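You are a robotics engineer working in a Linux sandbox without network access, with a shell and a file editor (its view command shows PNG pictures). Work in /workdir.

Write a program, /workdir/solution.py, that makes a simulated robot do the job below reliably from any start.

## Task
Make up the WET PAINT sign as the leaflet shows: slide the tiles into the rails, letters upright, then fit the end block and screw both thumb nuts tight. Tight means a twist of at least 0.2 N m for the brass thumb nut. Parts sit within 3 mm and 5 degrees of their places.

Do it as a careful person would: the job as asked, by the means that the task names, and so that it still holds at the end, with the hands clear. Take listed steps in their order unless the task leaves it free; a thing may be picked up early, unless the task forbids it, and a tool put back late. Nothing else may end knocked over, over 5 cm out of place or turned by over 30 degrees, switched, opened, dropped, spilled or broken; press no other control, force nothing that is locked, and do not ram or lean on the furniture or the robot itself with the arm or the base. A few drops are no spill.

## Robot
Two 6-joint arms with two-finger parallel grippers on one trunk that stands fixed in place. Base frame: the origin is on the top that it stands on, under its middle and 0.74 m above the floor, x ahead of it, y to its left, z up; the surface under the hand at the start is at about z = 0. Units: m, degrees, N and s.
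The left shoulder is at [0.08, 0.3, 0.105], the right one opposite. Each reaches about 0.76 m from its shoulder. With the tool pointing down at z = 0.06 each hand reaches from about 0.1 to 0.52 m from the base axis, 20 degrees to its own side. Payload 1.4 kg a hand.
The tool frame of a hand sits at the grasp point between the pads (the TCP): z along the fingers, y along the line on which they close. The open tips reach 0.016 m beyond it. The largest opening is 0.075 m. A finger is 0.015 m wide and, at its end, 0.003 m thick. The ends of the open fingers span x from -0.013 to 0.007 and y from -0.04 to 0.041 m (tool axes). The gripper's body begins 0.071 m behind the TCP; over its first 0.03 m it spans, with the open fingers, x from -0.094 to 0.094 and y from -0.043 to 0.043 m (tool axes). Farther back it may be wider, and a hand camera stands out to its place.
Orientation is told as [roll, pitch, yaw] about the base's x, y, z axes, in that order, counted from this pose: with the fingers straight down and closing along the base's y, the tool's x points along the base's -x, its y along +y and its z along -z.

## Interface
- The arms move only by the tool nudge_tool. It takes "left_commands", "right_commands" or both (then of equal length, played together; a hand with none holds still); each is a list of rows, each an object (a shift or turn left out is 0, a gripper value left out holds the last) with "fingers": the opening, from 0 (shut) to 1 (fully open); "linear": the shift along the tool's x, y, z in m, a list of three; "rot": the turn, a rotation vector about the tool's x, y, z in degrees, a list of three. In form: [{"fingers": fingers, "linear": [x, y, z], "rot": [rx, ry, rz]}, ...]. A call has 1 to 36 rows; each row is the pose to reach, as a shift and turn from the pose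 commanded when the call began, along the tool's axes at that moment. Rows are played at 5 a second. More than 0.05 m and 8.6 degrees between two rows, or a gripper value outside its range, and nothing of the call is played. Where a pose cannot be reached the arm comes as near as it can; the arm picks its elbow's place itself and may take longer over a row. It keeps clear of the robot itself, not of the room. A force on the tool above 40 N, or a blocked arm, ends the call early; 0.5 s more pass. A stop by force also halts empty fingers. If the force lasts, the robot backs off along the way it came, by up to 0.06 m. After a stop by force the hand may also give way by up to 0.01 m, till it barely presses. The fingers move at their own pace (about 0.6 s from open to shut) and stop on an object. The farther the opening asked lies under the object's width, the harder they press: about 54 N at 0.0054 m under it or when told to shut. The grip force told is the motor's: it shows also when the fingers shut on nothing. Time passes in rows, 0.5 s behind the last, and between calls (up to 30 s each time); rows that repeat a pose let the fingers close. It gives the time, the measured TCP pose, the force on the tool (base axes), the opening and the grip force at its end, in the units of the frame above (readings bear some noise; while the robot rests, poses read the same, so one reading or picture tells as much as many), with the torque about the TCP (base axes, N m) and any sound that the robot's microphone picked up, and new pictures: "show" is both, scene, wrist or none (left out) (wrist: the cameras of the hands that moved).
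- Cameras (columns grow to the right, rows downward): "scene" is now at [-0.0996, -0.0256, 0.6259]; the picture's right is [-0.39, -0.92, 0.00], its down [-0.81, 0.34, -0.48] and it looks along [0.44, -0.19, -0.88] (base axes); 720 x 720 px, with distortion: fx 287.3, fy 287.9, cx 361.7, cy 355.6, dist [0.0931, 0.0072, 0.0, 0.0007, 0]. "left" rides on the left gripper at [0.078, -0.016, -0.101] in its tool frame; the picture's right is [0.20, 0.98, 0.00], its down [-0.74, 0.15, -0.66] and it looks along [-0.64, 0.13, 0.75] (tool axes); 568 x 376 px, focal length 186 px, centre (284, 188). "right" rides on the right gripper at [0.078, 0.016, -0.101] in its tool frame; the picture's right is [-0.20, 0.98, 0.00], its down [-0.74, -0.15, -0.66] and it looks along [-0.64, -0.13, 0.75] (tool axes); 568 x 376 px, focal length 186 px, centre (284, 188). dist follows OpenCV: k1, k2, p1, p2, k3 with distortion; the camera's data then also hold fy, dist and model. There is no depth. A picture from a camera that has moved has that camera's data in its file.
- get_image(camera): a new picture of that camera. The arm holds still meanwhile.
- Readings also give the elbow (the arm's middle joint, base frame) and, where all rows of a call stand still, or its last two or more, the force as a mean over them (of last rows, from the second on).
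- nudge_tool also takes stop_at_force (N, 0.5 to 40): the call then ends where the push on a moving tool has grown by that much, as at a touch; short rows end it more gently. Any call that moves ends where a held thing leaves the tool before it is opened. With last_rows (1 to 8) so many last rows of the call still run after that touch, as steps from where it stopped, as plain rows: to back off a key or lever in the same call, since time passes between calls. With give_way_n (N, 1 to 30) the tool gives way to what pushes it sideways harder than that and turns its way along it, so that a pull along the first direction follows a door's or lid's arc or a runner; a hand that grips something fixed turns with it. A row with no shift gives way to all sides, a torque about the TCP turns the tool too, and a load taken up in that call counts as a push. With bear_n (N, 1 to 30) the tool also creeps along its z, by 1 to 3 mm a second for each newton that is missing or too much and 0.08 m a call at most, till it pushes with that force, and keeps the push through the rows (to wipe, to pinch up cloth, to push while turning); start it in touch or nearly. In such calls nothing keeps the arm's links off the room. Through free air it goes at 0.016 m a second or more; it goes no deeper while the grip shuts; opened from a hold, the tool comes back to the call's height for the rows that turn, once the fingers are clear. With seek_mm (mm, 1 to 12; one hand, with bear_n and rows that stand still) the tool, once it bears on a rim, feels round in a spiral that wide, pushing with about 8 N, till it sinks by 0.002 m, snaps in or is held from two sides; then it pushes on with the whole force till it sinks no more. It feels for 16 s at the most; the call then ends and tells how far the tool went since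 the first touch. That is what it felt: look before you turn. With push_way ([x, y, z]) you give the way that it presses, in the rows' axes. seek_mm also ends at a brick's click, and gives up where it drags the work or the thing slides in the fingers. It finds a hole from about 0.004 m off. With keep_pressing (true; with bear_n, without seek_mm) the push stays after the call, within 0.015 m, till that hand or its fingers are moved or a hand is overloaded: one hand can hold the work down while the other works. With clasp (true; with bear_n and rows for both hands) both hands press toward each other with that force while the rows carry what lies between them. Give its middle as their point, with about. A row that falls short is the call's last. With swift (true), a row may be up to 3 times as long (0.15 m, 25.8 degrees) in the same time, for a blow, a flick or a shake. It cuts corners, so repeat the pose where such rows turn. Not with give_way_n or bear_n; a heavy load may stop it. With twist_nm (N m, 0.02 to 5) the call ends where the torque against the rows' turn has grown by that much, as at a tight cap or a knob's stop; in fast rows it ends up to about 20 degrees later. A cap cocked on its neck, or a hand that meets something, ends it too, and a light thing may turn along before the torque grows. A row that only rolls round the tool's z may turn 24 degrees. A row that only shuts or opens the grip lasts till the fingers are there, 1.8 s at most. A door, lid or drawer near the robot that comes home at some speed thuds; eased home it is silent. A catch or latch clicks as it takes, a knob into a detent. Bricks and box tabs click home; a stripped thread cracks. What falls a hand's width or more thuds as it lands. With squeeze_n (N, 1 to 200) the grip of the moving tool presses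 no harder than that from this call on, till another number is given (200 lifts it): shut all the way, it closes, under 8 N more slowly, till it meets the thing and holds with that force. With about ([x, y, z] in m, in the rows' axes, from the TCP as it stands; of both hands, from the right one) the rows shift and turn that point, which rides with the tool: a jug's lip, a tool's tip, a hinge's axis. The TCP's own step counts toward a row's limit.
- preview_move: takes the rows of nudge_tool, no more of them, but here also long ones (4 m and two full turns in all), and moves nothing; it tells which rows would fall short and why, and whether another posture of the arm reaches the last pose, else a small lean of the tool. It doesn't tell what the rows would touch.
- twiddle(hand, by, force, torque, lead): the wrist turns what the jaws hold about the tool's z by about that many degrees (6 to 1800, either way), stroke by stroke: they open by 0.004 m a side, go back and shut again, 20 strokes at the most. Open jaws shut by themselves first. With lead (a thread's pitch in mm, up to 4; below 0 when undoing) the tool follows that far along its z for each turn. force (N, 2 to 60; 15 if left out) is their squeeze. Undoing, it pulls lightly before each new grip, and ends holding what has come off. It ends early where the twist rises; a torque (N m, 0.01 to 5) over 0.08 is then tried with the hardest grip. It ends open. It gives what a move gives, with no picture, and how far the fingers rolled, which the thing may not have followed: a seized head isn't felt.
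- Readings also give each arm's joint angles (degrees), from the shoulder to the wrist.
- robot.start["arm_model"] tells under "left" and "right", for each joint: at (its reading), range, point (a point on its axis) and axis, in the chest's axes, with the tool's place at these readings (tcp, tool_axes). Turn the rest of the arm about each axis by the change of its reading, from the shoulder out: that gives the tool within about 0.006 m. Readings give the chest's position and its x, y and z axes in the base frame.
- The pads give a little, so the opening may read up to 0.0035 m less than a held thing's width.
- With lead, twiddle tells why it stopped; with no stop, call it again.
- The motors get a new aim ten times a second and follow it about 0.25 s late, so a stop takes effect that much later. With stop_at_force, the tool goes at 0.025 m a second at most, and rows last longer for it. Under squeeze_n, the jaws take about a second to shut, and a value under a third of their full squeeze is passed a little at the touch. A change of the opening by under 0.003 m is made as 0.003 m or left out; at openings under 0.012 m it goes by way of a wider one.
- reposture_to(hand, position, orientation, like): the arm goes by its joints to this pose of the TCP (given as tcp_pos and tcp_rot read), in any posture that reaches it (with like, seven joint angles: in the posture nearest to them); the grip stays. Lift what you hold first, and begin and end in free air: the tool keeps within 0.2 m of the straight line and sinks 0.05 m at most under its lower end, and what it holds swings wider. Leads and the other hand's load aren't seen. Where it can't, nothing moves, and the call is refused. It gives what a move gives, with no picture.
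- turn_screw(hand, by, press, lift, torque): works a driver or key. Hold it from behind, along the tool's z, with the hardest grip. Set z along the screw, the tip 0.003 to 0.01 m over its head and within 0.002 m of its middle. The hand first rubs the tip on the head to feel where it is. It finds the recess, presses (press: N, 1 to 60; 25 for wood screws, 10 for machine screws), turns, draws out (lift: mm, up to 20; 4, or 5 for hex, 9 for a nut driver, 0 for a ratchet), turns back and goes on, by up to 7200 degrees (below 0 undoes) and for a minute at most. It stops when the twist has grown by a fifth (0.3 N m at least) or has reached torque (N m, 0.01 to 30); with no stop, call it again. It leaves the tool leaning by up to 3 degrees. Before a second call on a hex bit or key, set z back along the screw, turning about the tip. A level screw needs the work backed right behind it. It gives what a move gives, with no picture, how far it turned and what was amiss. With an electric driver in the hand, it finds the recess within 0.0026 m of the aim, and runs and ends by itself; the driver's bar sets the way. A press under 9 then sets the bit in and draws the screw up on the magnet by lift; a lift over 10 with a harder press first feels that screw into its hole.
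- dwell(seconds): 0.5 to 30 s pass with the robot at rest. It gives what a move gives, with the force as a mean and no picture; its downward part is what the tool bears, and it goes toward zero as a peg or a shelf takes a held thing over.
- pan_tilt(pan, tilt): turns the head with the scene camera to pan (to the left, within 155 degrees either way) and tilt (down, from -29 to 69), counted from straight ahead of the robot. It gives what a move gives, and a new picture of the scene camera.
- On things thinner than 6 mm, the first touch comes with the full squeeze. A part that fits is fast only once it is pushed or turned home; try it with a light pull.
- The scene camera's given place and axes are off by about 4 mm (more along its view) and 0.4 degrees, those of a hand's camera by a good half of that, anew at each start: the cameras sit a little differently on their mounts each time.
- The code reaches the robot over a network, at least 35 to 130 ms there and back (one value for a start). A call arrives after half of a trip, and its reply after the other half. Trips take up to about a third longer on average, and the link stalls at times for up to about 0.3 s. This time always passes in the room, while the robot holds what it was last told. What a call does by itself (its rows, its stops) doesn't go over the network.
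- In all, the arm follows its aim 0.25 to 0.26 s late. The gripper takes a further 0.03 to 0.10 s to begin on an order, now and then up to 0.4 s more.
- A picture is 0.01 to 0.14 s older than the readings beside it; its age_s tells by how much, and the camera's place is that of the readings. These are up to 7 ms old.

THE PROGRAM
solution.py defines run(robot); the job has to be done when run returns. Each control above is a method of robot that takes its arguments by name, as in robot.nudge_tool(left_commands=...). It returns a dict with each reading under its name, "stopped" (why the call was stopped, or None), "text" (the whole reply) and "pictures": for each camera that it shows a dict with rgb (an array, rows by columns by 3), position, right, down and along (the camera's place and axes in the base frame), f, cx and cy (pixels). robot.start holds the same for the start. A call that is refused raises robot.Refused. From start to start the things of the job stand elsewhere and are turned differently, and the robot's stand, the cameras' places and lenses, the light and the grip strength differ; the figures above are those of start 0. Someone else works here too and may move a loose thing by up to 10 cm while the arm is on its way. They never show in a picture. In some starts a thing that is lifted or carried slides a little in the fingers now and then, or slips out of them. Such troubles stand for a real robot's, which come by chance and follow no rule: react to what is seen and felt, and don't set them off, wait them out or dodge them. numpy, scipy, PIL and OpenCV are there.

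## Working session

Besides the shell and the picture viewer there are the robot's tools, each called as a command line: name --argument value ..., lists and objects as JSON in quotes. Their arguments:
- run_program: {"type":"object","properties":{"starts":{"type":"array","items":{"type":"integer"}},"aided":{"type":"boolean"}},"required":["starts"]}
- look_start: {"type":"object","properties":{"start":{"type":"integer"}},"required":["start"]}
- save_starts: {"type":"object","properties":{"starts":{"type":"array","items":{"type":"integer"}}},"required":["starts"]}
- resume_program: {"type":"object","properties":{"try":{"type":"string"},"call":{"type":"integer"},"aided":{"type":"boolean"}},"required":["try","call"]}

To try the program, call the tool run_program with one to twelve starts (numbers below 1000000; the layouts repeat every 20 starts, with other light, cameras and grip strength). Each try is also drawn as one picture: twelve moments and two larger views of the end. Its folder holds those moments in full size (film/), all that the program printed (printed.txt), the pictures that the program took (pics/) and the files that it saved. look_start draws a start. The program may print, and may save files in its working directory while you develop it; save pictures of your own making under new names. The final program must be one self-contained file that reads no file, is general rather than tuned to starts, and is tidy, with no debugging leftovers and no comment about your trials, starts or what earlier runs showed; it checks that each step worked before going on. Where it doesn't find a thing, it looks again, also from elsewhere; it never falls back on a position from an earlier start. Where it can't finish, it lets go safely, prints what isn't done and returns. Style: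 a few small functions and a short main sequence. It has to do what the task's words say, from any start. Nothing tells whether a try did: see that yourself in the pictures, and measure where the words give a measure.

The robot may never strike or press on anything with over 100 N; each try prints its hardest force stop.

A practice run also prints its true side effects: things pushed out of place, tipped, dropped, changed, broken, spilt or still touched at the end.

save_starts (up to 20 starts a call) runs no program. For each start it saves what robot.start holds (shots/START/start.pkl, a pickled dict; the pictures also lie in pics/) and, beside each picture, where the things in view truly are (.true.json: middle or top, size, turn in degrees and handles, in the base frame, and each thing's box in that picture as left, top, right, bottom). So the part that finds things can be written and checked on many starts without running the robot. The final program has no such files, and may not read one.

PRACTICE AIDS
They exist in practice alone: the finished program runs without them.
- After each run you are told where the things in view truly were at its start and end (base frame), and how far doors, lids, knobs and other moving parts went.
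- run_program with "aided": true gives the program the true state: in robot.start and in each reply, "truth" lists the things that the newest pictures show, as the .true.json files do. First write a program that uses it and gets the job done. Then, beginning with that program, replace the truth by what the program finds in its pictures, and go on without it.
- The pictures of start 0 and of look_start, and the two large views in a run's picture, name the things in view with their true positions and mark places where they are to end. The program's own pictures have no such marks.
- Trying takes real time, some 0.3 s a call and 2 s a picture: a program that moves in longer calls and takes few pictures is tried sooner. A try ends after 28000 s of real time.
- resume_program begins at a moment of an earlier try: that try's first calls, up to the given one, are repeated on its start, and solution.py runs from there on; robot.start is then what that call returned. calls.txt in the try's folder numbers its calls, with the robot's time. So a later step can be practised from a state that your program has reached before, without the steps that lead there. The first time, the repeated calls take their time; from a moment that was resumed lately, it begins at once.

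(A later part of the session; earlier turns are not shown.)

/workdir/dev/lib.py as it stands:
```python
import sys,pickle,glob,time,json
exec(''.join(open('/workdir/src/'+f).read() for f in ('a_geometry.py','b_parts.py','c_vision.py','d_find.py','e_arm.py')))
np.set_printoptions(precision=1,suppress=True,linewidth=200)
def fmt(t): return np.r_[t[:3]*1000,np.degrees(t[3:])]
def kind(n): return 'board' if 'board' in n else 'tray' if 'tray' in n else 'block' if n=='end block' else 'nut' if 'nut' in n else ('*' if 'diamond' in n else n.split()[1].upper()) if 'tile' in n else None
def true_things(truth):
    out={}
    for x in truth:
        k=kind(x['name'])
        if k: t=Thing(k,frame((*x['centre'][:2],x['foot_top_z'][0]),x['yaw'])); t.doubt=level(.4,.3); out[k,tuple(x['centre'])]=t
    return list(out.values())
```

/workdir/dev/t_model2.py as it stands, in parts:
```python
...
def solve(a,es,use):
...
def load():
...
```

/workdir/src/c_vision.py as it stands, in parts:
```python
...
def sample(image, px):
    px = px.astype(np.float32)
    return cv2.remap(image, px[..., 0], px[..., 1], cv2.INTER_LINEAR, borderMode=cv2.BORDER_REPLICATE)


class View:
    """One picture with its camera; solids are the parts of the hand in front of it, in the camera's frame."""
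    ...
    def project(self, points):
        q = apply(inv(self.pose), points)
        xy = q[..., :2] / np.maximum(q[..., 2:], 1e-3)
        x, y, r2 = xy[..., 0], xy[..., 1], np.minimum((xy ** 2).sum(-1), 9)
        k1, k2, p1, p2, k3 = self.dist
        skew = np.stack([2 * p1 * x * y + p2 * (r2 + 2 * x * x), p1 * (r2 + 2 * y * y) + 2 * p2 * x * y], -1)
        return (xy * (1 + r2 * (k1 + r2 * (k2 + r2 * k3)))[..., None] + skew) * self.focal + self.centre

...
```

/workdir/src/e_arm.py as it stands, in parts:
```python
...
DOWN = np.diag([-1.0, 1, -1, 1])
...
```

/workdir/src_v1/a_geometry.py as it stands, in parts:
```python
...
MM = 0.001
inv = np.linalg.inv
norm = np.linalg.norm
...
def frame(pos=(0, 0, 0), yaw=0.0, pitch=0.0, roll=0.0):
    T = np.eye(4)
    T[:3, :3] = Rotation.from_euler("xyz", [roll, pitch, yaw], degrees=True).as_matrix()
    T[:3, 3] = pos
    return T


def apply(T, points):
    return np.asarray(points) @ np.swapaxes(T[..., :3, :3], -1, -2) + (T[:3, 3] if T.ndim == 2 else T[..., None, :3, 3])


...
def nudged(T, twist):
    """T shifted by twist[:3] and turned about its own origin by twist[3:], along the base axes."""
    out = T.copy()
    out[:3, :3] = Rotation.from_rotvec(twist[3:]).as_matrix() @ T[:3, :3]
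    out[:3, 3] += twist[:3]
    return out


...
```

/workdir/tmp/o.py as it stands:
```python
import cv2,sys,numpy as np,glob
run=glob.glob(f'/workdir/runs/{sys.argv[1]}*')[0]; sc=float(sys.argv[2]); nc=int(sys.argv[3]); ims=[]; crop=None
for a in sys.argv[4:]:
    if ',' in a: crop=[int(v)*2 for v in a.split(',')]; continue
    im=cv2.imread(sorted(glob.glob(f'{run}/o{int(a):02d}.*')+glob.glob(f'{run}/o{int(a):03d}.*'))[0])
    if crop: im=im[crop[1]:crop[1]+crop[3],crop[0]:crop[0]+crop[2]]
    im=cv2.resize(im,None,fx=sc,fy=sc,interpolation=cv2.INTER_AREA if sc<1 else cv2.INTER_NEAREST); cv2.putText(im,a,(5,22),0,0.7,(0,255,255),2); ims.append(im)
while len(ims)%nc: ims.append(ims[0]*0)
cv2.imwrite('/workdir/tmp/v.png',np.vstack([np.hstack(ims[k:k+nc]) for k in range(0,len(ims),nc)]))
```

```bash
cd /workdir; python3 dev/t_model2.py off+flex+base+mount | cut -c1-170; python3 - <<'E'
import cv2,numpy as np,json
ims=[]
for s,h in((13,'left'),(13,'right'),(2,'left'),(2,'right')):
    im=cv2.imread(f'/workdir/shots/{s}/pics/000_{h}.png')[140:340,170:400]; im=(255*(im/255.)**.7).astype(np.uint8); ims.append(cv2.resize(im,None,fx=3,fy=3,interpolation=cv2.INTER_CUBIC))
cv2.imwrite('/workdir/tmp/v.png',np.vstack([np.hstack(ims[:2]),np.hstack(ims[2:])]))
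for s in range(4):
    j=json.load(open(f'/workdir/shots/{s}/pics/000_left.json')); print(j)
E
```

```text
42l 21
  off+flex+base+mount    chi 0.66 [0.56 0.62 0.31 0.17 0.14 0.14] off [-0.2  0.4  0.6  2.4 -1.1  0.3] mount [-2.26 -0.52  0.25  0.38  0.19 -0.07]
42r 23
  off+flex+base+mount    chi 0.69 [0.58 0.69 0.49 0.14 0.17 0.15] off [ 0.1 -0.5  0.1  0.1  0.7 -1.6] mount [-4.7  -0.68 -8.33  0.35  0.75 -1.46]
43l 26
  off+flex+base+mount    chi 0.63 [0.55 0.57 0.36 0.13 0.16 0.13] off [-0.1  0.3  0.5  3.7 -0.4  1.1] mount [-2.9   1.28  0.17  0.18  0.54 -0.72]
43r 26
  off+flex+base+mount    chi 0.76 [0.8  0.48 0.69 0.23 0.12 0.22] off [ 0.2 -0.3  0.9 -7.   1.3 -1.4] mount [-1.72  1.2  -2.8   0.38  0.73 -1.02]
49l 24
  off+flex+base+mount    chi 0.64 [0.63 0.62 0.38 0.15 0.08 0.23] off [-0.2  0.3  0.7  3.1 -1.6 -0.1] mount [-0.22 -1.88 -2.13  0.42  0.03  0.51]
49r 24
  off+flex+base+mount    chi 0.82 [0.62 0.55 0.81 0.12 0.16 0.31] off [-0.1  0.2  0.9 -0.7 -0.7 -0.6] mount [ 0.55  1.89  1.88  0.79  0.53 -0.35]
{'position': [0.3244, 0.2804, 0.2142], 'right': [-0.205, 0.9788, -0.0019], 'down': [0.747, 0.1576, 0.6458], 'along': [0.6324, 0.131, -0.7634], 'f': 185.9, 'cx': 284.0, 'cy': 188.0, 'age_s': 0.023}
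{'position': [0.3195, 0.2814, 0.2141], 'right': [-0.2027, 0.9792, -0.0028], 'down': [0.7485, 0.1568, 0.6443], 'along': [0.6314, 0.1286, -0.7647], 'f': 185.9, 'cx': 284.0, 'cy': 188.0, 'age_s': 0.045}
{'position': [0.3216, 0.2794, 0.2133], 'right': [-0.2015, 0.9795, -0.0027], 'down': [0.7467, 0.1553, 0.6468], 'along': [0.634, 0.1282, -0.7627], 'f': 185.9, 'cx': 284.0, 'cy': 188.0, 'age_s': 0.034}
{'position': [0.3205, 0.2816, 0.2097], 'right': [-0.2029, 0.9791, -0.0034], 'down': [0.7443, 0.1566, 0.6494], 'along': [0.6364, 0.1293, -0.7605], 'f': 185.9, 'cx': 284.0, 'cy': 188.0, 'age_s': 0.085}
```

View /workdir/tmp/v.png

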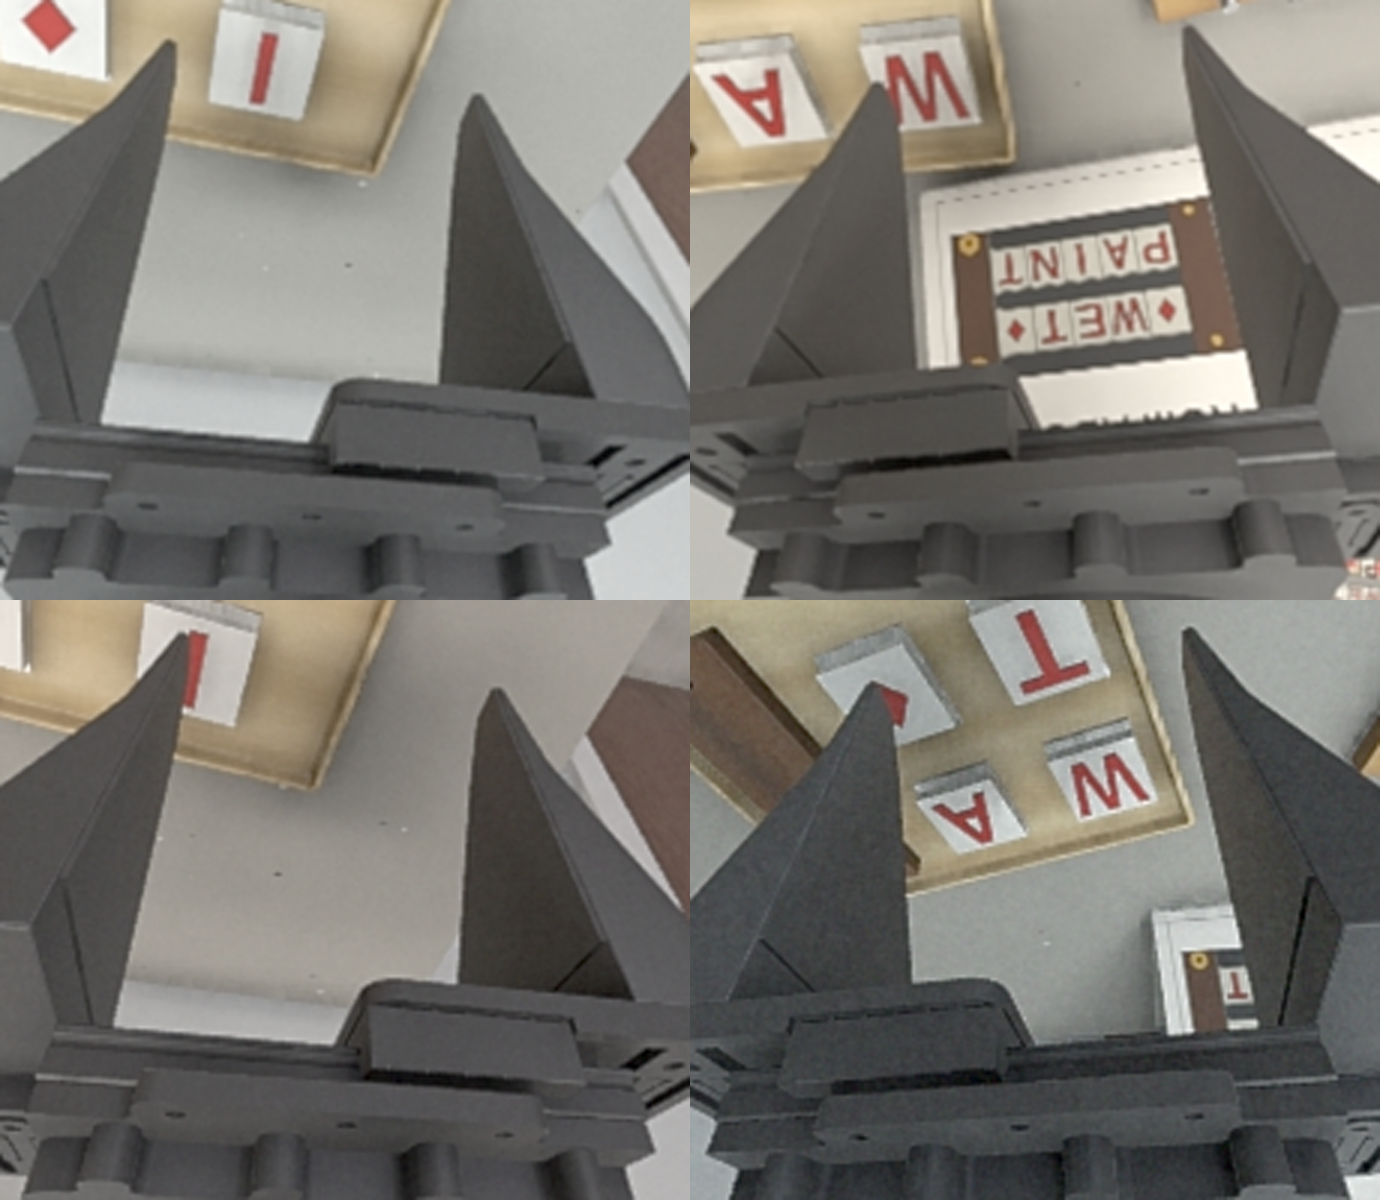

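```bash
cd /workdir; cat > dev/t_finger.py <<'E'
exec(open('/workdir/dev/lib.py').read())
from scipy.optimize import least_squares
from scipy.sparse import lil_matrix
pics=[]
for n in range(20):
    r=pickle.load(open(f'/workdir/shots/{n}/start.pkl','rb'))
    for h in('left','right'):
        ro,pi,ya=r[h+'_tcp_rot']; read=frame(r[h+'_tcp_pos'],ya,pi,ro)@DOWN; v=View(r['pictures'][h]); v.pose=inv(read)@v.pose; v.op=r[h+'_grip_width']; v.n=n; v.h=h
        v.grey=cv2.GaussianBlur(v.rgb.mean(2),(0,0),.6); pics.append(v)
print(pics[0].pose*1000,pics[1].pose*1000,sep='\n')
Z=np.array([15.5,8,-4,-22,-45.]); zs=np.r_[np.arange(15,0,-1.),np.arange(0,-45,-2.)]
def curves(m,op):
    xi,xo,yo=m.reshape(3,-1); f=lambda a:np.interp(-zs,-Z,a); out=[]
    for s in(-1,1):
        out+=[np.c_[f(xi),s*(op/2/MM+0*zs),zs]*MM,np.c_[f(xo),s*(op/2/MM+f(yo)),zs]*MM]
    return np.array(out)
def proj(v,t,P): return v.project(apply(nudged(np.eye(4),t),P.reshape(-1,3))).reshape(*P.shape[:-1],2)
m=np.array([[-2,-7,-11,-15,-20],[1,3,6,10,16],[2,3,6,13,21]],float).ravel(); tw=np.zeros((40,6))
for reach in(10,6,4,3,2):
    obs=[]
    for v,t in zip(pics,tw):
        px=proj(v,t,curves(m,v.op)); d=np.gradient(px,axis=1); n=np.dstack([-d[...,1],d[...,0]]); n/=norm(n,axis=2,keepdims=True)
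        other=px[[1,0,3,2]]; n*=np.sign(((px-other)*n).sum(2).mean(1))[:,None,None]
        px,n=px.reshape(-1,2),n.reshape(-1,2); s=np.arange(-reach-1,reach+1.01,.25); g=sample(v.grey,px[:,None]+s[None,:,None]*n[:,None]); dg=g[:,4:]-g[:,:-4]; s=s[2:-2]
        b=(dg*np.exp(-.4*(s/reach)**2))[:,1:-1].argmax(1)+1; R=np.arange(len(b)); a_,b_,c_=dg[R,b-1],dg[R,b],dg[R,b+1]
        off=s[b]+.25*np.clip(.5*(a_-c_)/np.minimum(a_-2*b_+c_,-1e-6),-1,1); obs.append((px+off[:,None]*n,n,np.clip(b_/12-.3,0,1)))
    sd=np.r_[2.5e-3,2.5e-3,3e-3,np.radians([.25]*3)]
    def res(x):
        mm,T=x[:15],x[15:].reshape(40,6)*sd
        return np.concatenate([np.r_[((proj(v,t,curves(mm,v.op)).reshape(-1,2)-o[0])*o[1]).sum(1)*o[2]/.7,t/sd] for v,t,o in zip(pics,T,obs)]+[(mm-m)/20])
    N=4*len(zs)+6; S=lil_matrix((40*N+15,255)); S[:,:15]=1
    for k in range(40): S[k*N:(k+1)*N,15+6*k:21+6*k]=1
    x=np.r_[m,(tw/sd).ravel()]
    for it in range(3):
        r=res(x); J=np.zeros((len(r),255))
        for k in range(15): J[:,k]=(res(x+1e-3*np.eye(255)[k])-r)/1e-3
        for k in range(6):
            d=np.zeros(255); d[15+k::6]=1e-3; dr=(res(x+d)-r)/1e-3
            for i in range(40): J[i*N:(i+1)*N,15+6*i+k]=dr[i*N:(i+1)*N]
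        w=1/(1+(r/(reach/3))**2)**2; w[np.concatenate([np.arange(i*N+N-6,i*N+N) for i in range(40)])]=1
        x=x-np.linalg.solve(J.T@(J*w[:,None]),J.T@(w*r))
    m,tw=x[:15],x[15:].reshape(40,6)*sd; print(reach,np.median(abs(r))*.7,m.reshape(3,-1))
print('mean',fmt(tw.mean(0)),'sd',fmt(tw.std(0)),'left',fmt(tw[::2].mean(0)),'right',fmt(tw[1::2].mean(0)))
print((tw[:,:3]*1000).T)
ims=[]
for v,t in list(zip(pics,tw))[4:8]:
    im=cv2.resize((255*(v.rgb[140:300,170:400,::-1]/255.)**.7).astype(np.uint8),None,fx=3,fy=3,interpolation=cv2.INTER_CUBIC)
    for p in proj(v,t,curves(m,v.op)).reshape(-1,2): cv2.circle(im,tuple(((p-(170,140)+.5)*3-.5).round().astype(int).tolist()),1,(0,255,0),-1)
    ims.append(im)
cv2.imwrite('/workdir/tmp/v.png',np.vstack([np.hstack(ims[:2]),np.hstack(ims[2:])]))
E
time python3 dev/t_finger.py
```

```text
[[ 203.2 -738.2 -643.3   75.5]
 [ 979.1  152.9  133.8  -16.8]
 [  -0.4 -657.   753.9 -100.2]
 [   0.     0.     0.  1000. ]]
[[-203.1 -738.7 -642.7   77.6]
 [ 979.2 -153.  -133.6   15.3]
 [   0.4 -656.4  754.4  -98.9]
 [   0.     0.     0.  1000. ]]
10 0.3797006187912553 [[ -4.1 -11.1 -18.7 -28.5 -40.9]
 [  6.2   7.1   7.1   9.   25.8]
 [  2.    2.9   4.8   7.8   6.9]]
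6 0.20503466422049715 [[ -5.1 -12.3 -21.2 -32.8 -46.6]
 [  7.1   7.3   7.4   9.6  22. ]
 [  1.6   3.1   4.9   7.7   6.4]]
4 0.19175379506026874 [[ -4.3 -11.9 -20.9 -32.7 -46.5]
 [  7.7   7.4   7.3   9.5  14.7]
 [  0.8   2.9   4.8   7.7  13.1]]
3 0.17918327164687498 [[ -3.7 -11.4 -20.5 -32.3 -46.3]
 [  7.8   7.6   7.1   9.6  10.4]
 [  0.3   2.7   4.8   7.4  16.7]]
2 0.1850001337055519 [[ -3.4 -11.2 -20.4 -32.3 -46.4]
 [  7.7   7.7   7.1   9.4   9.3]
 [  0.3   2.5   4.9   7.6  17.5]]
mean [ 0.  -0.4  1.2 -0.  -0.   0. ] sd [2.4 2.3 2.2 0.3 0.1 0.2] left [-0.7 -0.9  0.7 -0.3  0.   0.2] right [ 0.7 -0.   1.8  0.3 -0.  -0.2]
[[-3.8  1.1  1.7 -2.8  0.5  2.4  2.1  2.  -2.4  2.1  1.4  0.5 -4.3  1.5 -3.1 -2.6  1.2  2.9 -5.8  1.1 -2.7  0.  -2.   2.  -2.7  0.1 -3.5  1.2 -2.3  2.6 -1.3  0.3  1.4  1.8  3.3 -2.1  3.1 -0.3  4.4
   0.9]
 [-1.9  0.5 -1.4  3.6 -1.5 -0.4  1.2  3.7 -2.3 -3.4 -0.3  3.1 -2.3 -1.1 -1.9 -0.7 -4.  -1.3  0.4  0.3 -0.2  0.9  4.7 -1.   0.6 -2.1 -5.5  0.1 -1.3  1.   4.1 -2.6 -3.8  1.5  1.6 -2.1 -2.9 -1.4 -0.8
   1.4]
 [-1.3  2.6  1.1  4.2  0.7  1.3  2.   5.1  1.4  2.6  3.8  4.1  2.4  3.2  1.6  1.4 -0.  -0.3  2.6  1.5 -0.6 -1.8  4.6 -1.1  2.8  3.3  2.5  3.3  1.5  1.4 -1.4 -1.3 -0.5  3.  -2.5  1.5 -6.4 -0.6 -0.6
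   1.9]]
real	0m3.358s
user	0m4.785s
sys	0m0.394s
```

View /workdir/tmp/v.png

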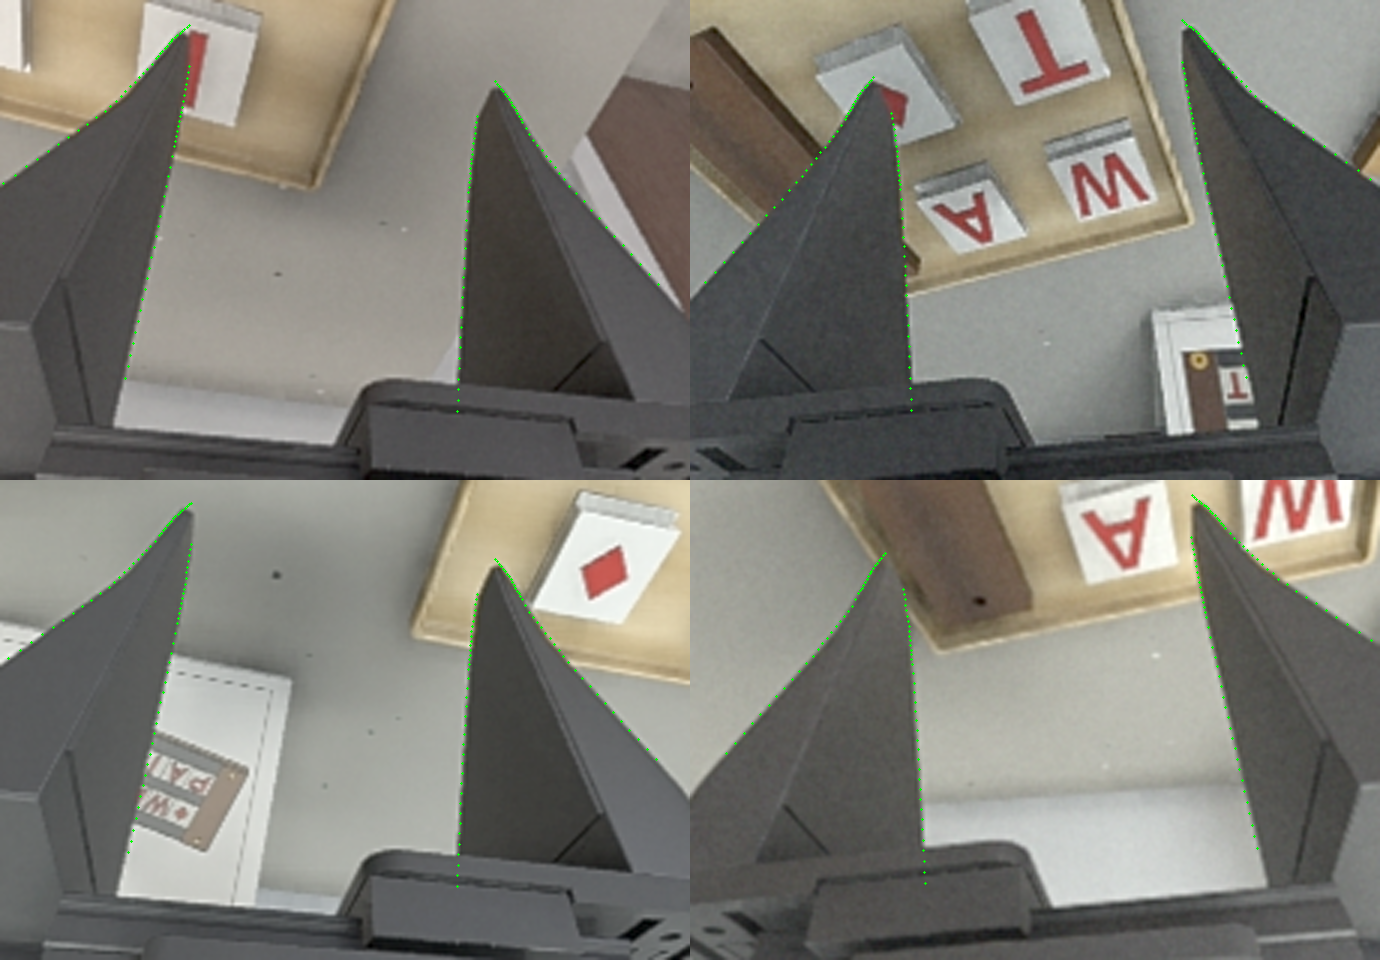

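```bash
cd /workdir; sed -n '/tile 2 of \*WET\* t=/,/L22 /p' runs/016_start49/out.txt | cut -c1-150; sed -n '/== the end block/,/S106/p' runs/016_start49/out.txt | cut -c1-150; python3 tmp/o.py 016_start49 0.55 2 5 16 74 99 && echo ok
```

```text
== tile 2 of *WET* t=104 call [55]
 plan W [ 462. -190.    4.] right turn 90 lean 0 relay [140. -60.] 30 calls 6
 L13 c63 r [ 0.2 -2.1 -0.4  0.5 -0.2  1.4] board:0.36 >W:0.96
 L14 c65 r [-0.1 -0.6 -0.7  0.1  0.  -0.1] >W:0.97
 L15 c67 r [ 0.5 -0.4  0.4  0.1 -0.  -0. ] >W:0.98
 L16 c75 r [0. 0. 0. 0. 0. 0.] board:0.13 N:0.03 I:0.04 nut:0.10 held [-1.5 -1.6 -0.5  0.3  0.2  0.2] 0.01
tile 2 of *WET*: no hand reaches the place
 S17 board[278, 115, 0]:0.65 *:0.91 tray:0.70 tray:0.44 *:0.79 A:0.77 T:0.92 W:0.67 T:0.97 N:0.94 P:0.87 E:0.90 I:0.93 nut[119, -135, 0]:0.75 nut[265,
tile 2 of *WET*: no hand reaches the place
 S18 board[280, 117, 0]:0.71 *:0.87 tray:0.65 tray:0.53 *:0.88 A:0.84 T:0.90 W:0.89 T:0.88 N:0.92 P:0.95 E:0.68 I:0.96 nut[122, -134, 0]:0.76 nut[269,
 plan W [139. -64.  -0.] left turn -90 lean 0 relay [140. -60.] 30 calls 10
 L19 c125 l [11.5 13.5 -6.7  4.3  1.2 -0.1] >W:1.00 nut:0.28
 L20 c127 l [ 0.6  1.  -0.4  0.4  0.3  0. ] >W:0.98 nut:0.33
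 L21 c129 l [ 0.  -0.   0.1 -0.1 -0.2 -0.1] >W:0.99
 L22 c137 l [-1.5 -0.3  0.8 -0.1  0.1 -0.2]  held [ 0.7 -0.  -0.3  0.6  0.2 -0.1] 0.88
== the end block t=795 call [502]
 plan block [ 424. -345.    4.] right turn 90 lean 0 relay [ 140. -100.] -60 calls 5
 L96 c509 r [ 6.1 -0.9 -0.   1.3 -0.5  0.9] >block:0.65
 L97 c511 r [-0.7 -1.3 -0.2  0.2  0.1 -0.2] >block:0.72
 L98 c513 r [-0.6 -0.3 -0.2  0.1 -0.4  0.1] >block:0.67
 L99 c520 r [  3.  -11.6  -6.9  -1.1  -1.2   0.3]  held [-0.2 -0.5 -0.1 -0.5  0.4 -0. ] 0.85
the end block: something is in the way of the block
 L100 c524 r [ 3.2  2.3  2.8  0.1 -0.1 -0.1]  held [ 1.9  0.3 -0.5  0.3  7.3  0.1] 0.63
 S101 board[277, 115, 0]:0.83 tray:0.70 tray:0.48 nut[118, -135, 0]:0.75 nut[265, -194, 4]:0.76 block[422, -345, 4]:0.75
 plan block [ 422. -345.    4.] right turn 90 lean 0 relay [ 140. -100.] -60 calls 3
 L102 c536 r [-3.4 -1.5 -1.1  0.5  0.1  0.2] >block:0.71
 L103 c538 r [-0.3 -0.5 -0.2  0.1 -0.3 -0. ] >block:0.64
 L104 c545 r [ 0.1 -4.6 -3.7 -1.1 -1.   0.2]  held [-0.6 -1.  -0.4 -0.4  0.3  0.2] 0.85
the end block: something is in the way of the block
 L105 c549 r [1.7 0.7 2.5 0.  0.2 0.1]  held [1.9 0.5 1.5 1.3 7.8 0.1] 0.59
 S106 board[281, 117, 0]:0.82 tray:0.53 tray:0.65 nut[122, -134, 0]:0.76 nut[269, -193, 4]:0.76 block[426, -345, 4]:0.97
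ok
```

View /workdir/tmp/v.png

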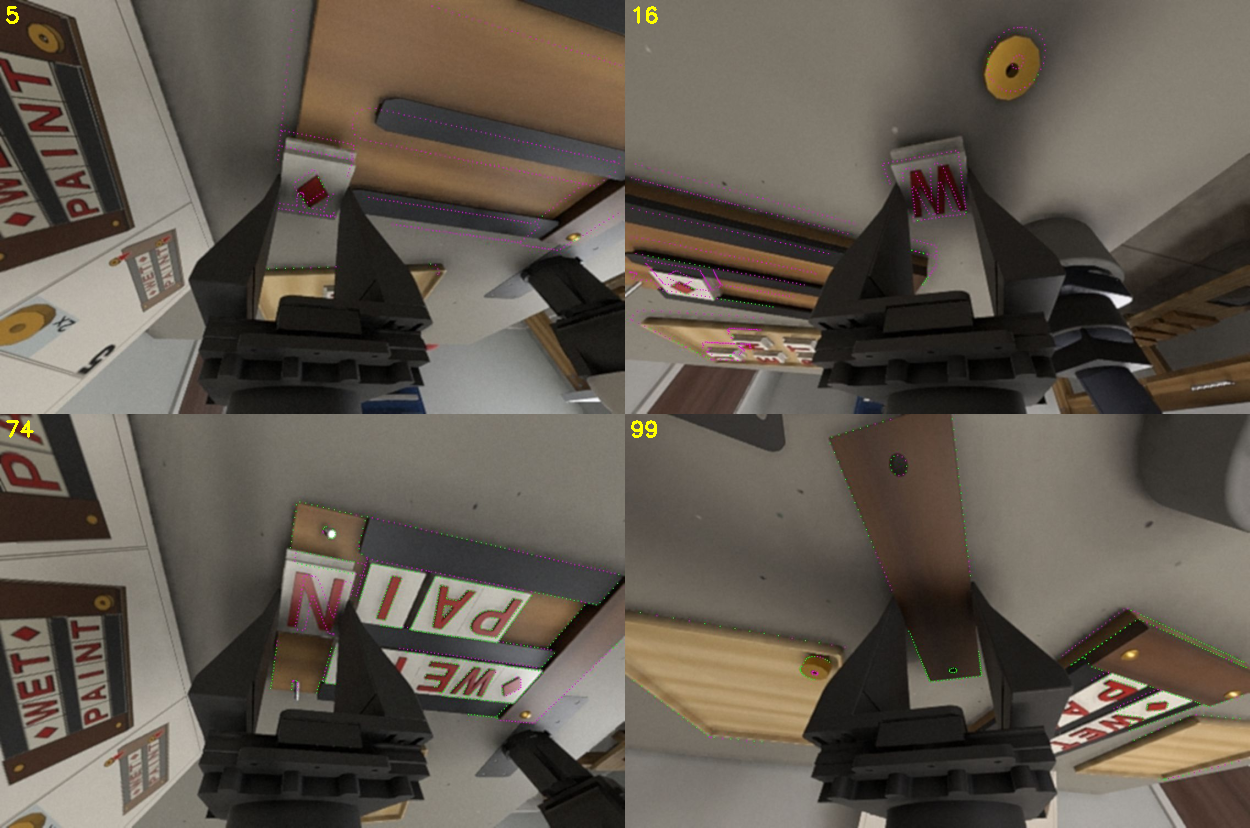

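```bash
cd /workdir && ls && wc -l src/*.py && cat mk.sh && cat src/a_geometry.py src/b_parts.py
```

```text
__pycache__
build.sh
dev
mk.sh
pics
runs
shots
solution.py
src
src_v1
start0
tmp
   74 src/a_geometry.py
  145 src/b_parts.py
  136 src/c_vision.py
  148 src/d_find.py
  244 src/e_arm.py
   89 src/f_plan.py
  394 src/g_steps.py
   18 src/x_data.py
  100 src/x_exp.py
    9 src/x_fric.py
    8 src/x_nut.py
   24 src/x_prev.py
    7 src/y_quiet.py
   84 src/z_debug.py
   41 src/z_exp.py
 1521 total
#!/bin/bash
cd /workdir; ./build.sh a_geometry.py b_parts.py c_vision.py d_find.py e_arm.py f_plan.py g_steps.py "$@"; python3 -m py_compile solution.py && wc -l solution.py
"""Makes up the WET PAINT sign: tiles into the rails, the end block onto its studs, the thumb nuts tight.

All poses are 4 x 4 matrices in the base frame. The parts are found with the scene camera and then
measured with the hand cameras, by laying their outlines on the edges of the picture. The same
measurements tell how far each hand truly is from where its motors say.
"""
import contextlib
import itertools
import re

import cv2
import numpy as np
from scipy.optimize import linear_sum_assignment
from scipy.spatial import ConvexHull
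from scipy.spatial.transform import Rotation

MM = 0.001
inv = np.linalg.inv
norm = np.linalg.norm


class Trouble(Exception):
    """A step that did not work."""


# ---------------------------------------------------------------- poses

def frame(pos=(0, 0, 0), yaw=0.0, pitch=0.0, roll=0.0):
    T = np.eye(4)
    T[:3, :3] = Rotation.from_euler("xyz", [roll, pitch, yaw], degrees=True).as_matrix()
    T[:3, 3] = pos
    return T


def apply(T, points):
    return np.asarray(points) @ np.swapaxes(T[..., :3, :3], -1, -2) + (T[:3, 3] if T.ndim == 2 else T[..., None, :3, 3])


def yaw_of(T):
    return np.degrees(np.arctan2(T[1, 0], T[0, 0]))


def tilt_of(T):
    return np.degrees(np.arccos(min(1.0, T[2, 2])))


def wrap(degrees, period=360):
    return (degrees + period / 2) % period - period / 2


def nudged(T, twist):
    """T shifted by twist[:3] and turned about its own origin by twist[3:], along the base axes."""
    out = T.copy()
    out[:3, :3] = Rotation.from_rotvec(twist[3:]).as_matrix() @ T[:3, :3]
    out[:3, 3] += twist[:3]
    return out


def twist_between(A, B):
    return np.r_[B[:3, 3] - A[:3, 3], Rotation.from_matrix(B[:3, :3] @ A[:3, :3].T).as_rotvec()]


def raised(T, height):
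    return frame((0, 0, height)) @ T


def spread(shift, height, tilt, yaw):
    """Standard deviations of a twist, from millimetres and degrees."""
    return np.r_[np.array([shift, shift, height]) * MM, np.radians([tilt, tilt, yaw])]


def level(shift, yaw):
    """The same for a thing that is known to lie flat."""
    return spread(shift, 0.1, 0.05, yaw)
# ---------------------------------------------------------------- the parts (outlines in mm)

TABLE, WOOD, RAIL, BROWN, FACE, FLANK, RED, TRAY, BRASS, STEEL, HOLE, HAND = range(12)
COLOURS = np.array([(165, 165, 160), (195, 145, 85), (50, 52, 56), (80, 50, 35), (235, 235, 232), (165, 165, 160),
                    (185, 35, 40), (220, 190, 125), (200, 150, 40), (170, 170, 175), (30, 22, 16), (45, 45, 45)], float)
DECK, RAIL_TOP, STUD_TOP, BLOCK_HEIGHT = 13.6, 20.8, 38.0, 12.0
STOP_X, RAIL_END, STUD_X, STUD_Y, ROW_Y, TILE_WIDTH = -111.6, 111.5, 137.3, 74.25, 36.1, 44.1
ROWS = (("*WET*", ROW_Y), ("PAINT", -ROW_Y))
STOCK = list(ROWS[0][0] + ROWS[1][0]) + ["block", "nut", "nut"]
SYMMETRY = {"*": 180, "I": 180, "N": 180, "block": 180, "nut": 1}


def box(x0, x1, y0, y1):
    return [(x0, y0), (x1, y0), (x1, y1), (x0, y1)]


def disc(x, y, radius, corners=12):
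    angles = np.arange(corners) * 2 * np.pi / corners
    return np.c_[x + radius * np.cos(angles), y + radius * np.sin(angles)]


def stroke(bottom_left, bottom_right, top_left, top_right):
    return [(bottom_left, -18.3), (bottom_right, -18.3), (top_right, 18.3), (top_left, 18.3)]


def stem(left, right):
    return stroke(left, right, left, right)


def with_mirror(*outlines):
    return list(outlines) + [[(-x, y) for x, y in outline] for outline in outlines]


GLYPHS = {
    "*": [[(0, 13.5), (-10.6, 0), (0, -13.5), (10.6, 0)]],
    "W": with_mirror(stroke(7.2, 11.5, 13.4, 18.7), stroke(5.2, 10, -1.2, 2.8)),
    "E": [stem(-15, -7.5), box(-15, 13.8, 12.8, 18.3), box(-15, 12.2, -2.8, 2.8), box(-15, 14.9, -18.3, -12.8)],
    "T": [stem(-3.6, 3.6), box(-15.3, 15.3, 12.8, 18.3)],
    "P": [stem(-15.1, -7.8), [(-8, 18.3), (5, 18.3), (10.5, 16.2), (14, 12.5), (4, 12.8), (-8, 12.8)],
          [(4, 12.8), (14, 12.5), (15.2, 6.5), (7.9, 8.5)], [(7.9, 4.5), (7.9, 8.5), (15.2, 6.5), (13.6, 0), (4, 0.5)],
          [(-8, -5.3), (4, -5.3), (10, -3.5), (13.6, 0), (4, 0.5), (-8, 0.5)]],
    "A": with_mirror(stroke(9.2, 15.2, -1.2, 3.6)) + [box(-8, 8, -8.5, -3.4)],
    "I": [stem(-3.6, 3.6)],
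    "N": with_mirror(stem(8.9, 15.4)) + [stroke(7.5, 15.4, -15.4, -7.5)],
}


def hull_planes(points):
    planes = ConvexHull(points).equations
    return planes[np.unique(planes.round(5), axis=0, return_index=True)[1]]


class Shape:
    """Convex prisms (outline, bottom, top, material of the top, of the sides) and points along their edges."""

    def __init__(self, prisms, step=3.0):
        self.prisms, self.solids, points, tangents = prisms, [], [], []
        for outline, z0, z1, top, side in prisms:
            low, high = (np.c_[outline, np.full(len(outline), z)] * MM for z in (z0, z1))
            self.solids.append((hull_planes(np.vstack([low, high])), top, side))
            edges = list(zip(high, np.roll(high, 1, 0)))
            edges += list(zip(low, np.roll(low, 1, 0))) if z1 - z0 > 0.5 else []
            edges += list(zip(low, high)) if z1 - z0 > 3 else []
            for a, b in edges:
                count = max(1, int(norm(b - a) / MM / step))
                points += [a + (b - a) * (k + 0.5) / count for k in range(count)]
                tangents += [(b - a) / norm(b - a)] * count
        self.points, self.tangents = np.array(points), np.array(tangents)
        self.size = np.r_[2 * abs(self.points[:, :2]).max(0), self.points[:, 2].max()]


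def board_shape():
    prisms = [(box(-161, 161, -88.2, 88.2), 0, DECK, WOOD, WOOD), (box(-161, STOP_X, -88.2, 88.2), DECK, 24.8, BROWN, BROWN)]
    x0, x1, x2, lead = STOP_X, RAIL_END - 9.2, RAIL_END, 3.2
    for mid, out, z0, z1 in ((6.4, 65.5, DECK, 18.1), (10.5, 61.8, 18.1, RAIL_TOP)):
        rails = [[(x0, -mid), (x1, -mid), (x2, lead - mid), (x2, mid - lead), (x1, mid), (x0, mid)]]
        rails += [[(x0, s * out), (x1, s * out), (x2, s * (out + lead)), (x2, s * 88.3), (x0, s * 88.3)] for s in (-1, 1)]
        prisms += [(rail, z0, z1, RAIL, RAIL) for rail in rails]
    return Shape(prisms + [(disc(STUD_X, s * STUD_Y, 2.8), DECK, STUD_TOP, STEEL, STEEL) for s in (-1, 1)], 4)


def tile_shape(glyph):
    return Shape([(box(-22.1, 22.1, -29.1, 29.1), 0, 3.4, FLANK, FLANK), (box(-22.1, 22.1, -24.1, 24.1), 3.4, 10.6, FACE, FLANK)]
                 + [(outline, 10.6, 12.9, RED, RED) for outline in glyph], 2.5)


SHAPES = {letter: tile_shape(glyph) for letter, glyph in GLYPHS.items()}
SHAPES["board"] = board_shape()
SHAPES["block"] = Shape([(box(-24.2, 24.2, -88, 88), 0, BLOCK_HEIGHT, BROWN, BROWN)]
                        + [(disc(0, s * STUD_Y, 3.5), BLOCK_HEIGHT, BLOCK_HEIGHT + 0.05, HOLE, HOLE) for s in (-1, 1)])
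SHAPES["shadow"] = Shape([(box(-2.1, 2.1, -88, 88), 0, 0.05, HOLE, HOLE)])
SHAPES["nut"] = Shape([(disc(0, 0, 6.5), 0, 3.8, BRASS, BRASS), (disc(0, 0, 13.15, 32), 3.8, 13.8, BRASS, BRASS),
                       (disc(0, 0, 2.9), 13.8, 13.85, HOLE, HOLE)])
SHAPES["tray"] = Shape([(box(-115, 115, -140, 140), 0, 4, TRAY, TRAY)]
                       + [(box(s * 111, s * 115, -140, 140), 4, 13, TRAY, TRAY) for s in (-1, 1)]
                       + [(box(-115, 115, s * 136, s * 140), 4, 13, TRAY, TRAY) for s in (-1, 1)], 12)


class Thing:
    """A part, where it is believed to be, and by how much that may be off."""

    def __init__(self, kind, pose=np.eye(4)):
        self.kind, self.shape, self.pose = kind, SHAPES[kind], pose
        self.doubt = level(5, 3)

    def foot(self, share=1.0):
        """Nine points spread over its underside, in its own frame."""
        return np.array(list(itertools.product((-0.5, 0, 0.5), (-0.5, 0, 0.5), [0]))) * self.shape.size * share


def joined(base, parts):
    """The shape of a thing with the parts that lie on it."""
    prisms = list(base.shape.prisms)
    for part in parts:
        T = inv(base.pose) @ part.pose
        x, y, z = T[:3, 3] / MM
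        prisms += [(outline @ T[:2, :2].T + (x, y), z0 + z, z1 + z, top, side)
                   for outline, z0, z1, top, side in part.shape.prisms]
    return Shape(prisms, 4)


def cast(origin, targets, bodies):
    """Material met by the ray to each target, and at which share of the way; bodies are (pose, solids)."""
    depth, stuff = np.full(len(targets), np.inf), np.full(len(targets), TABLE)
    for T, solids in bodies:
        start, rays = apply(inv(T), origin), (targets - origin) @ T[:3, :3]
        for planes, top, side in solids:
            slope = rays @ planes[:, :3].T
            t = -(planes[:, :3] @ start + planes[:, 3]) / np.where(slope == 0, 1e-12, slope)
            enter = np.where(slope < 0, t, -np.inf)
            near = enter.max(1)
            hit = (near < np.where(slope >= 0, t, np.inf).min(1)) & (near > 0) & (near < depth)
            depth[hit] = near[hit]
            stuff[hit] = np.where(planes[enter[hit].argmax(1), 2] > 0.9, top, side)
    return stuff, depth


def clearance(points, things):
    """How far each point is at least from the things; below zero inside one."""
    gap = np.full(points.shape[:-1], np.inf)
    for thing in things:
        own = apply(inv(thing.pose), points)
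        for planes, _, _ in thing.shape.solids:
            gap = np.minimum(gap, (own @ planes[:, :3].T + planes[:, 3]).max(-1))
    return gap
```

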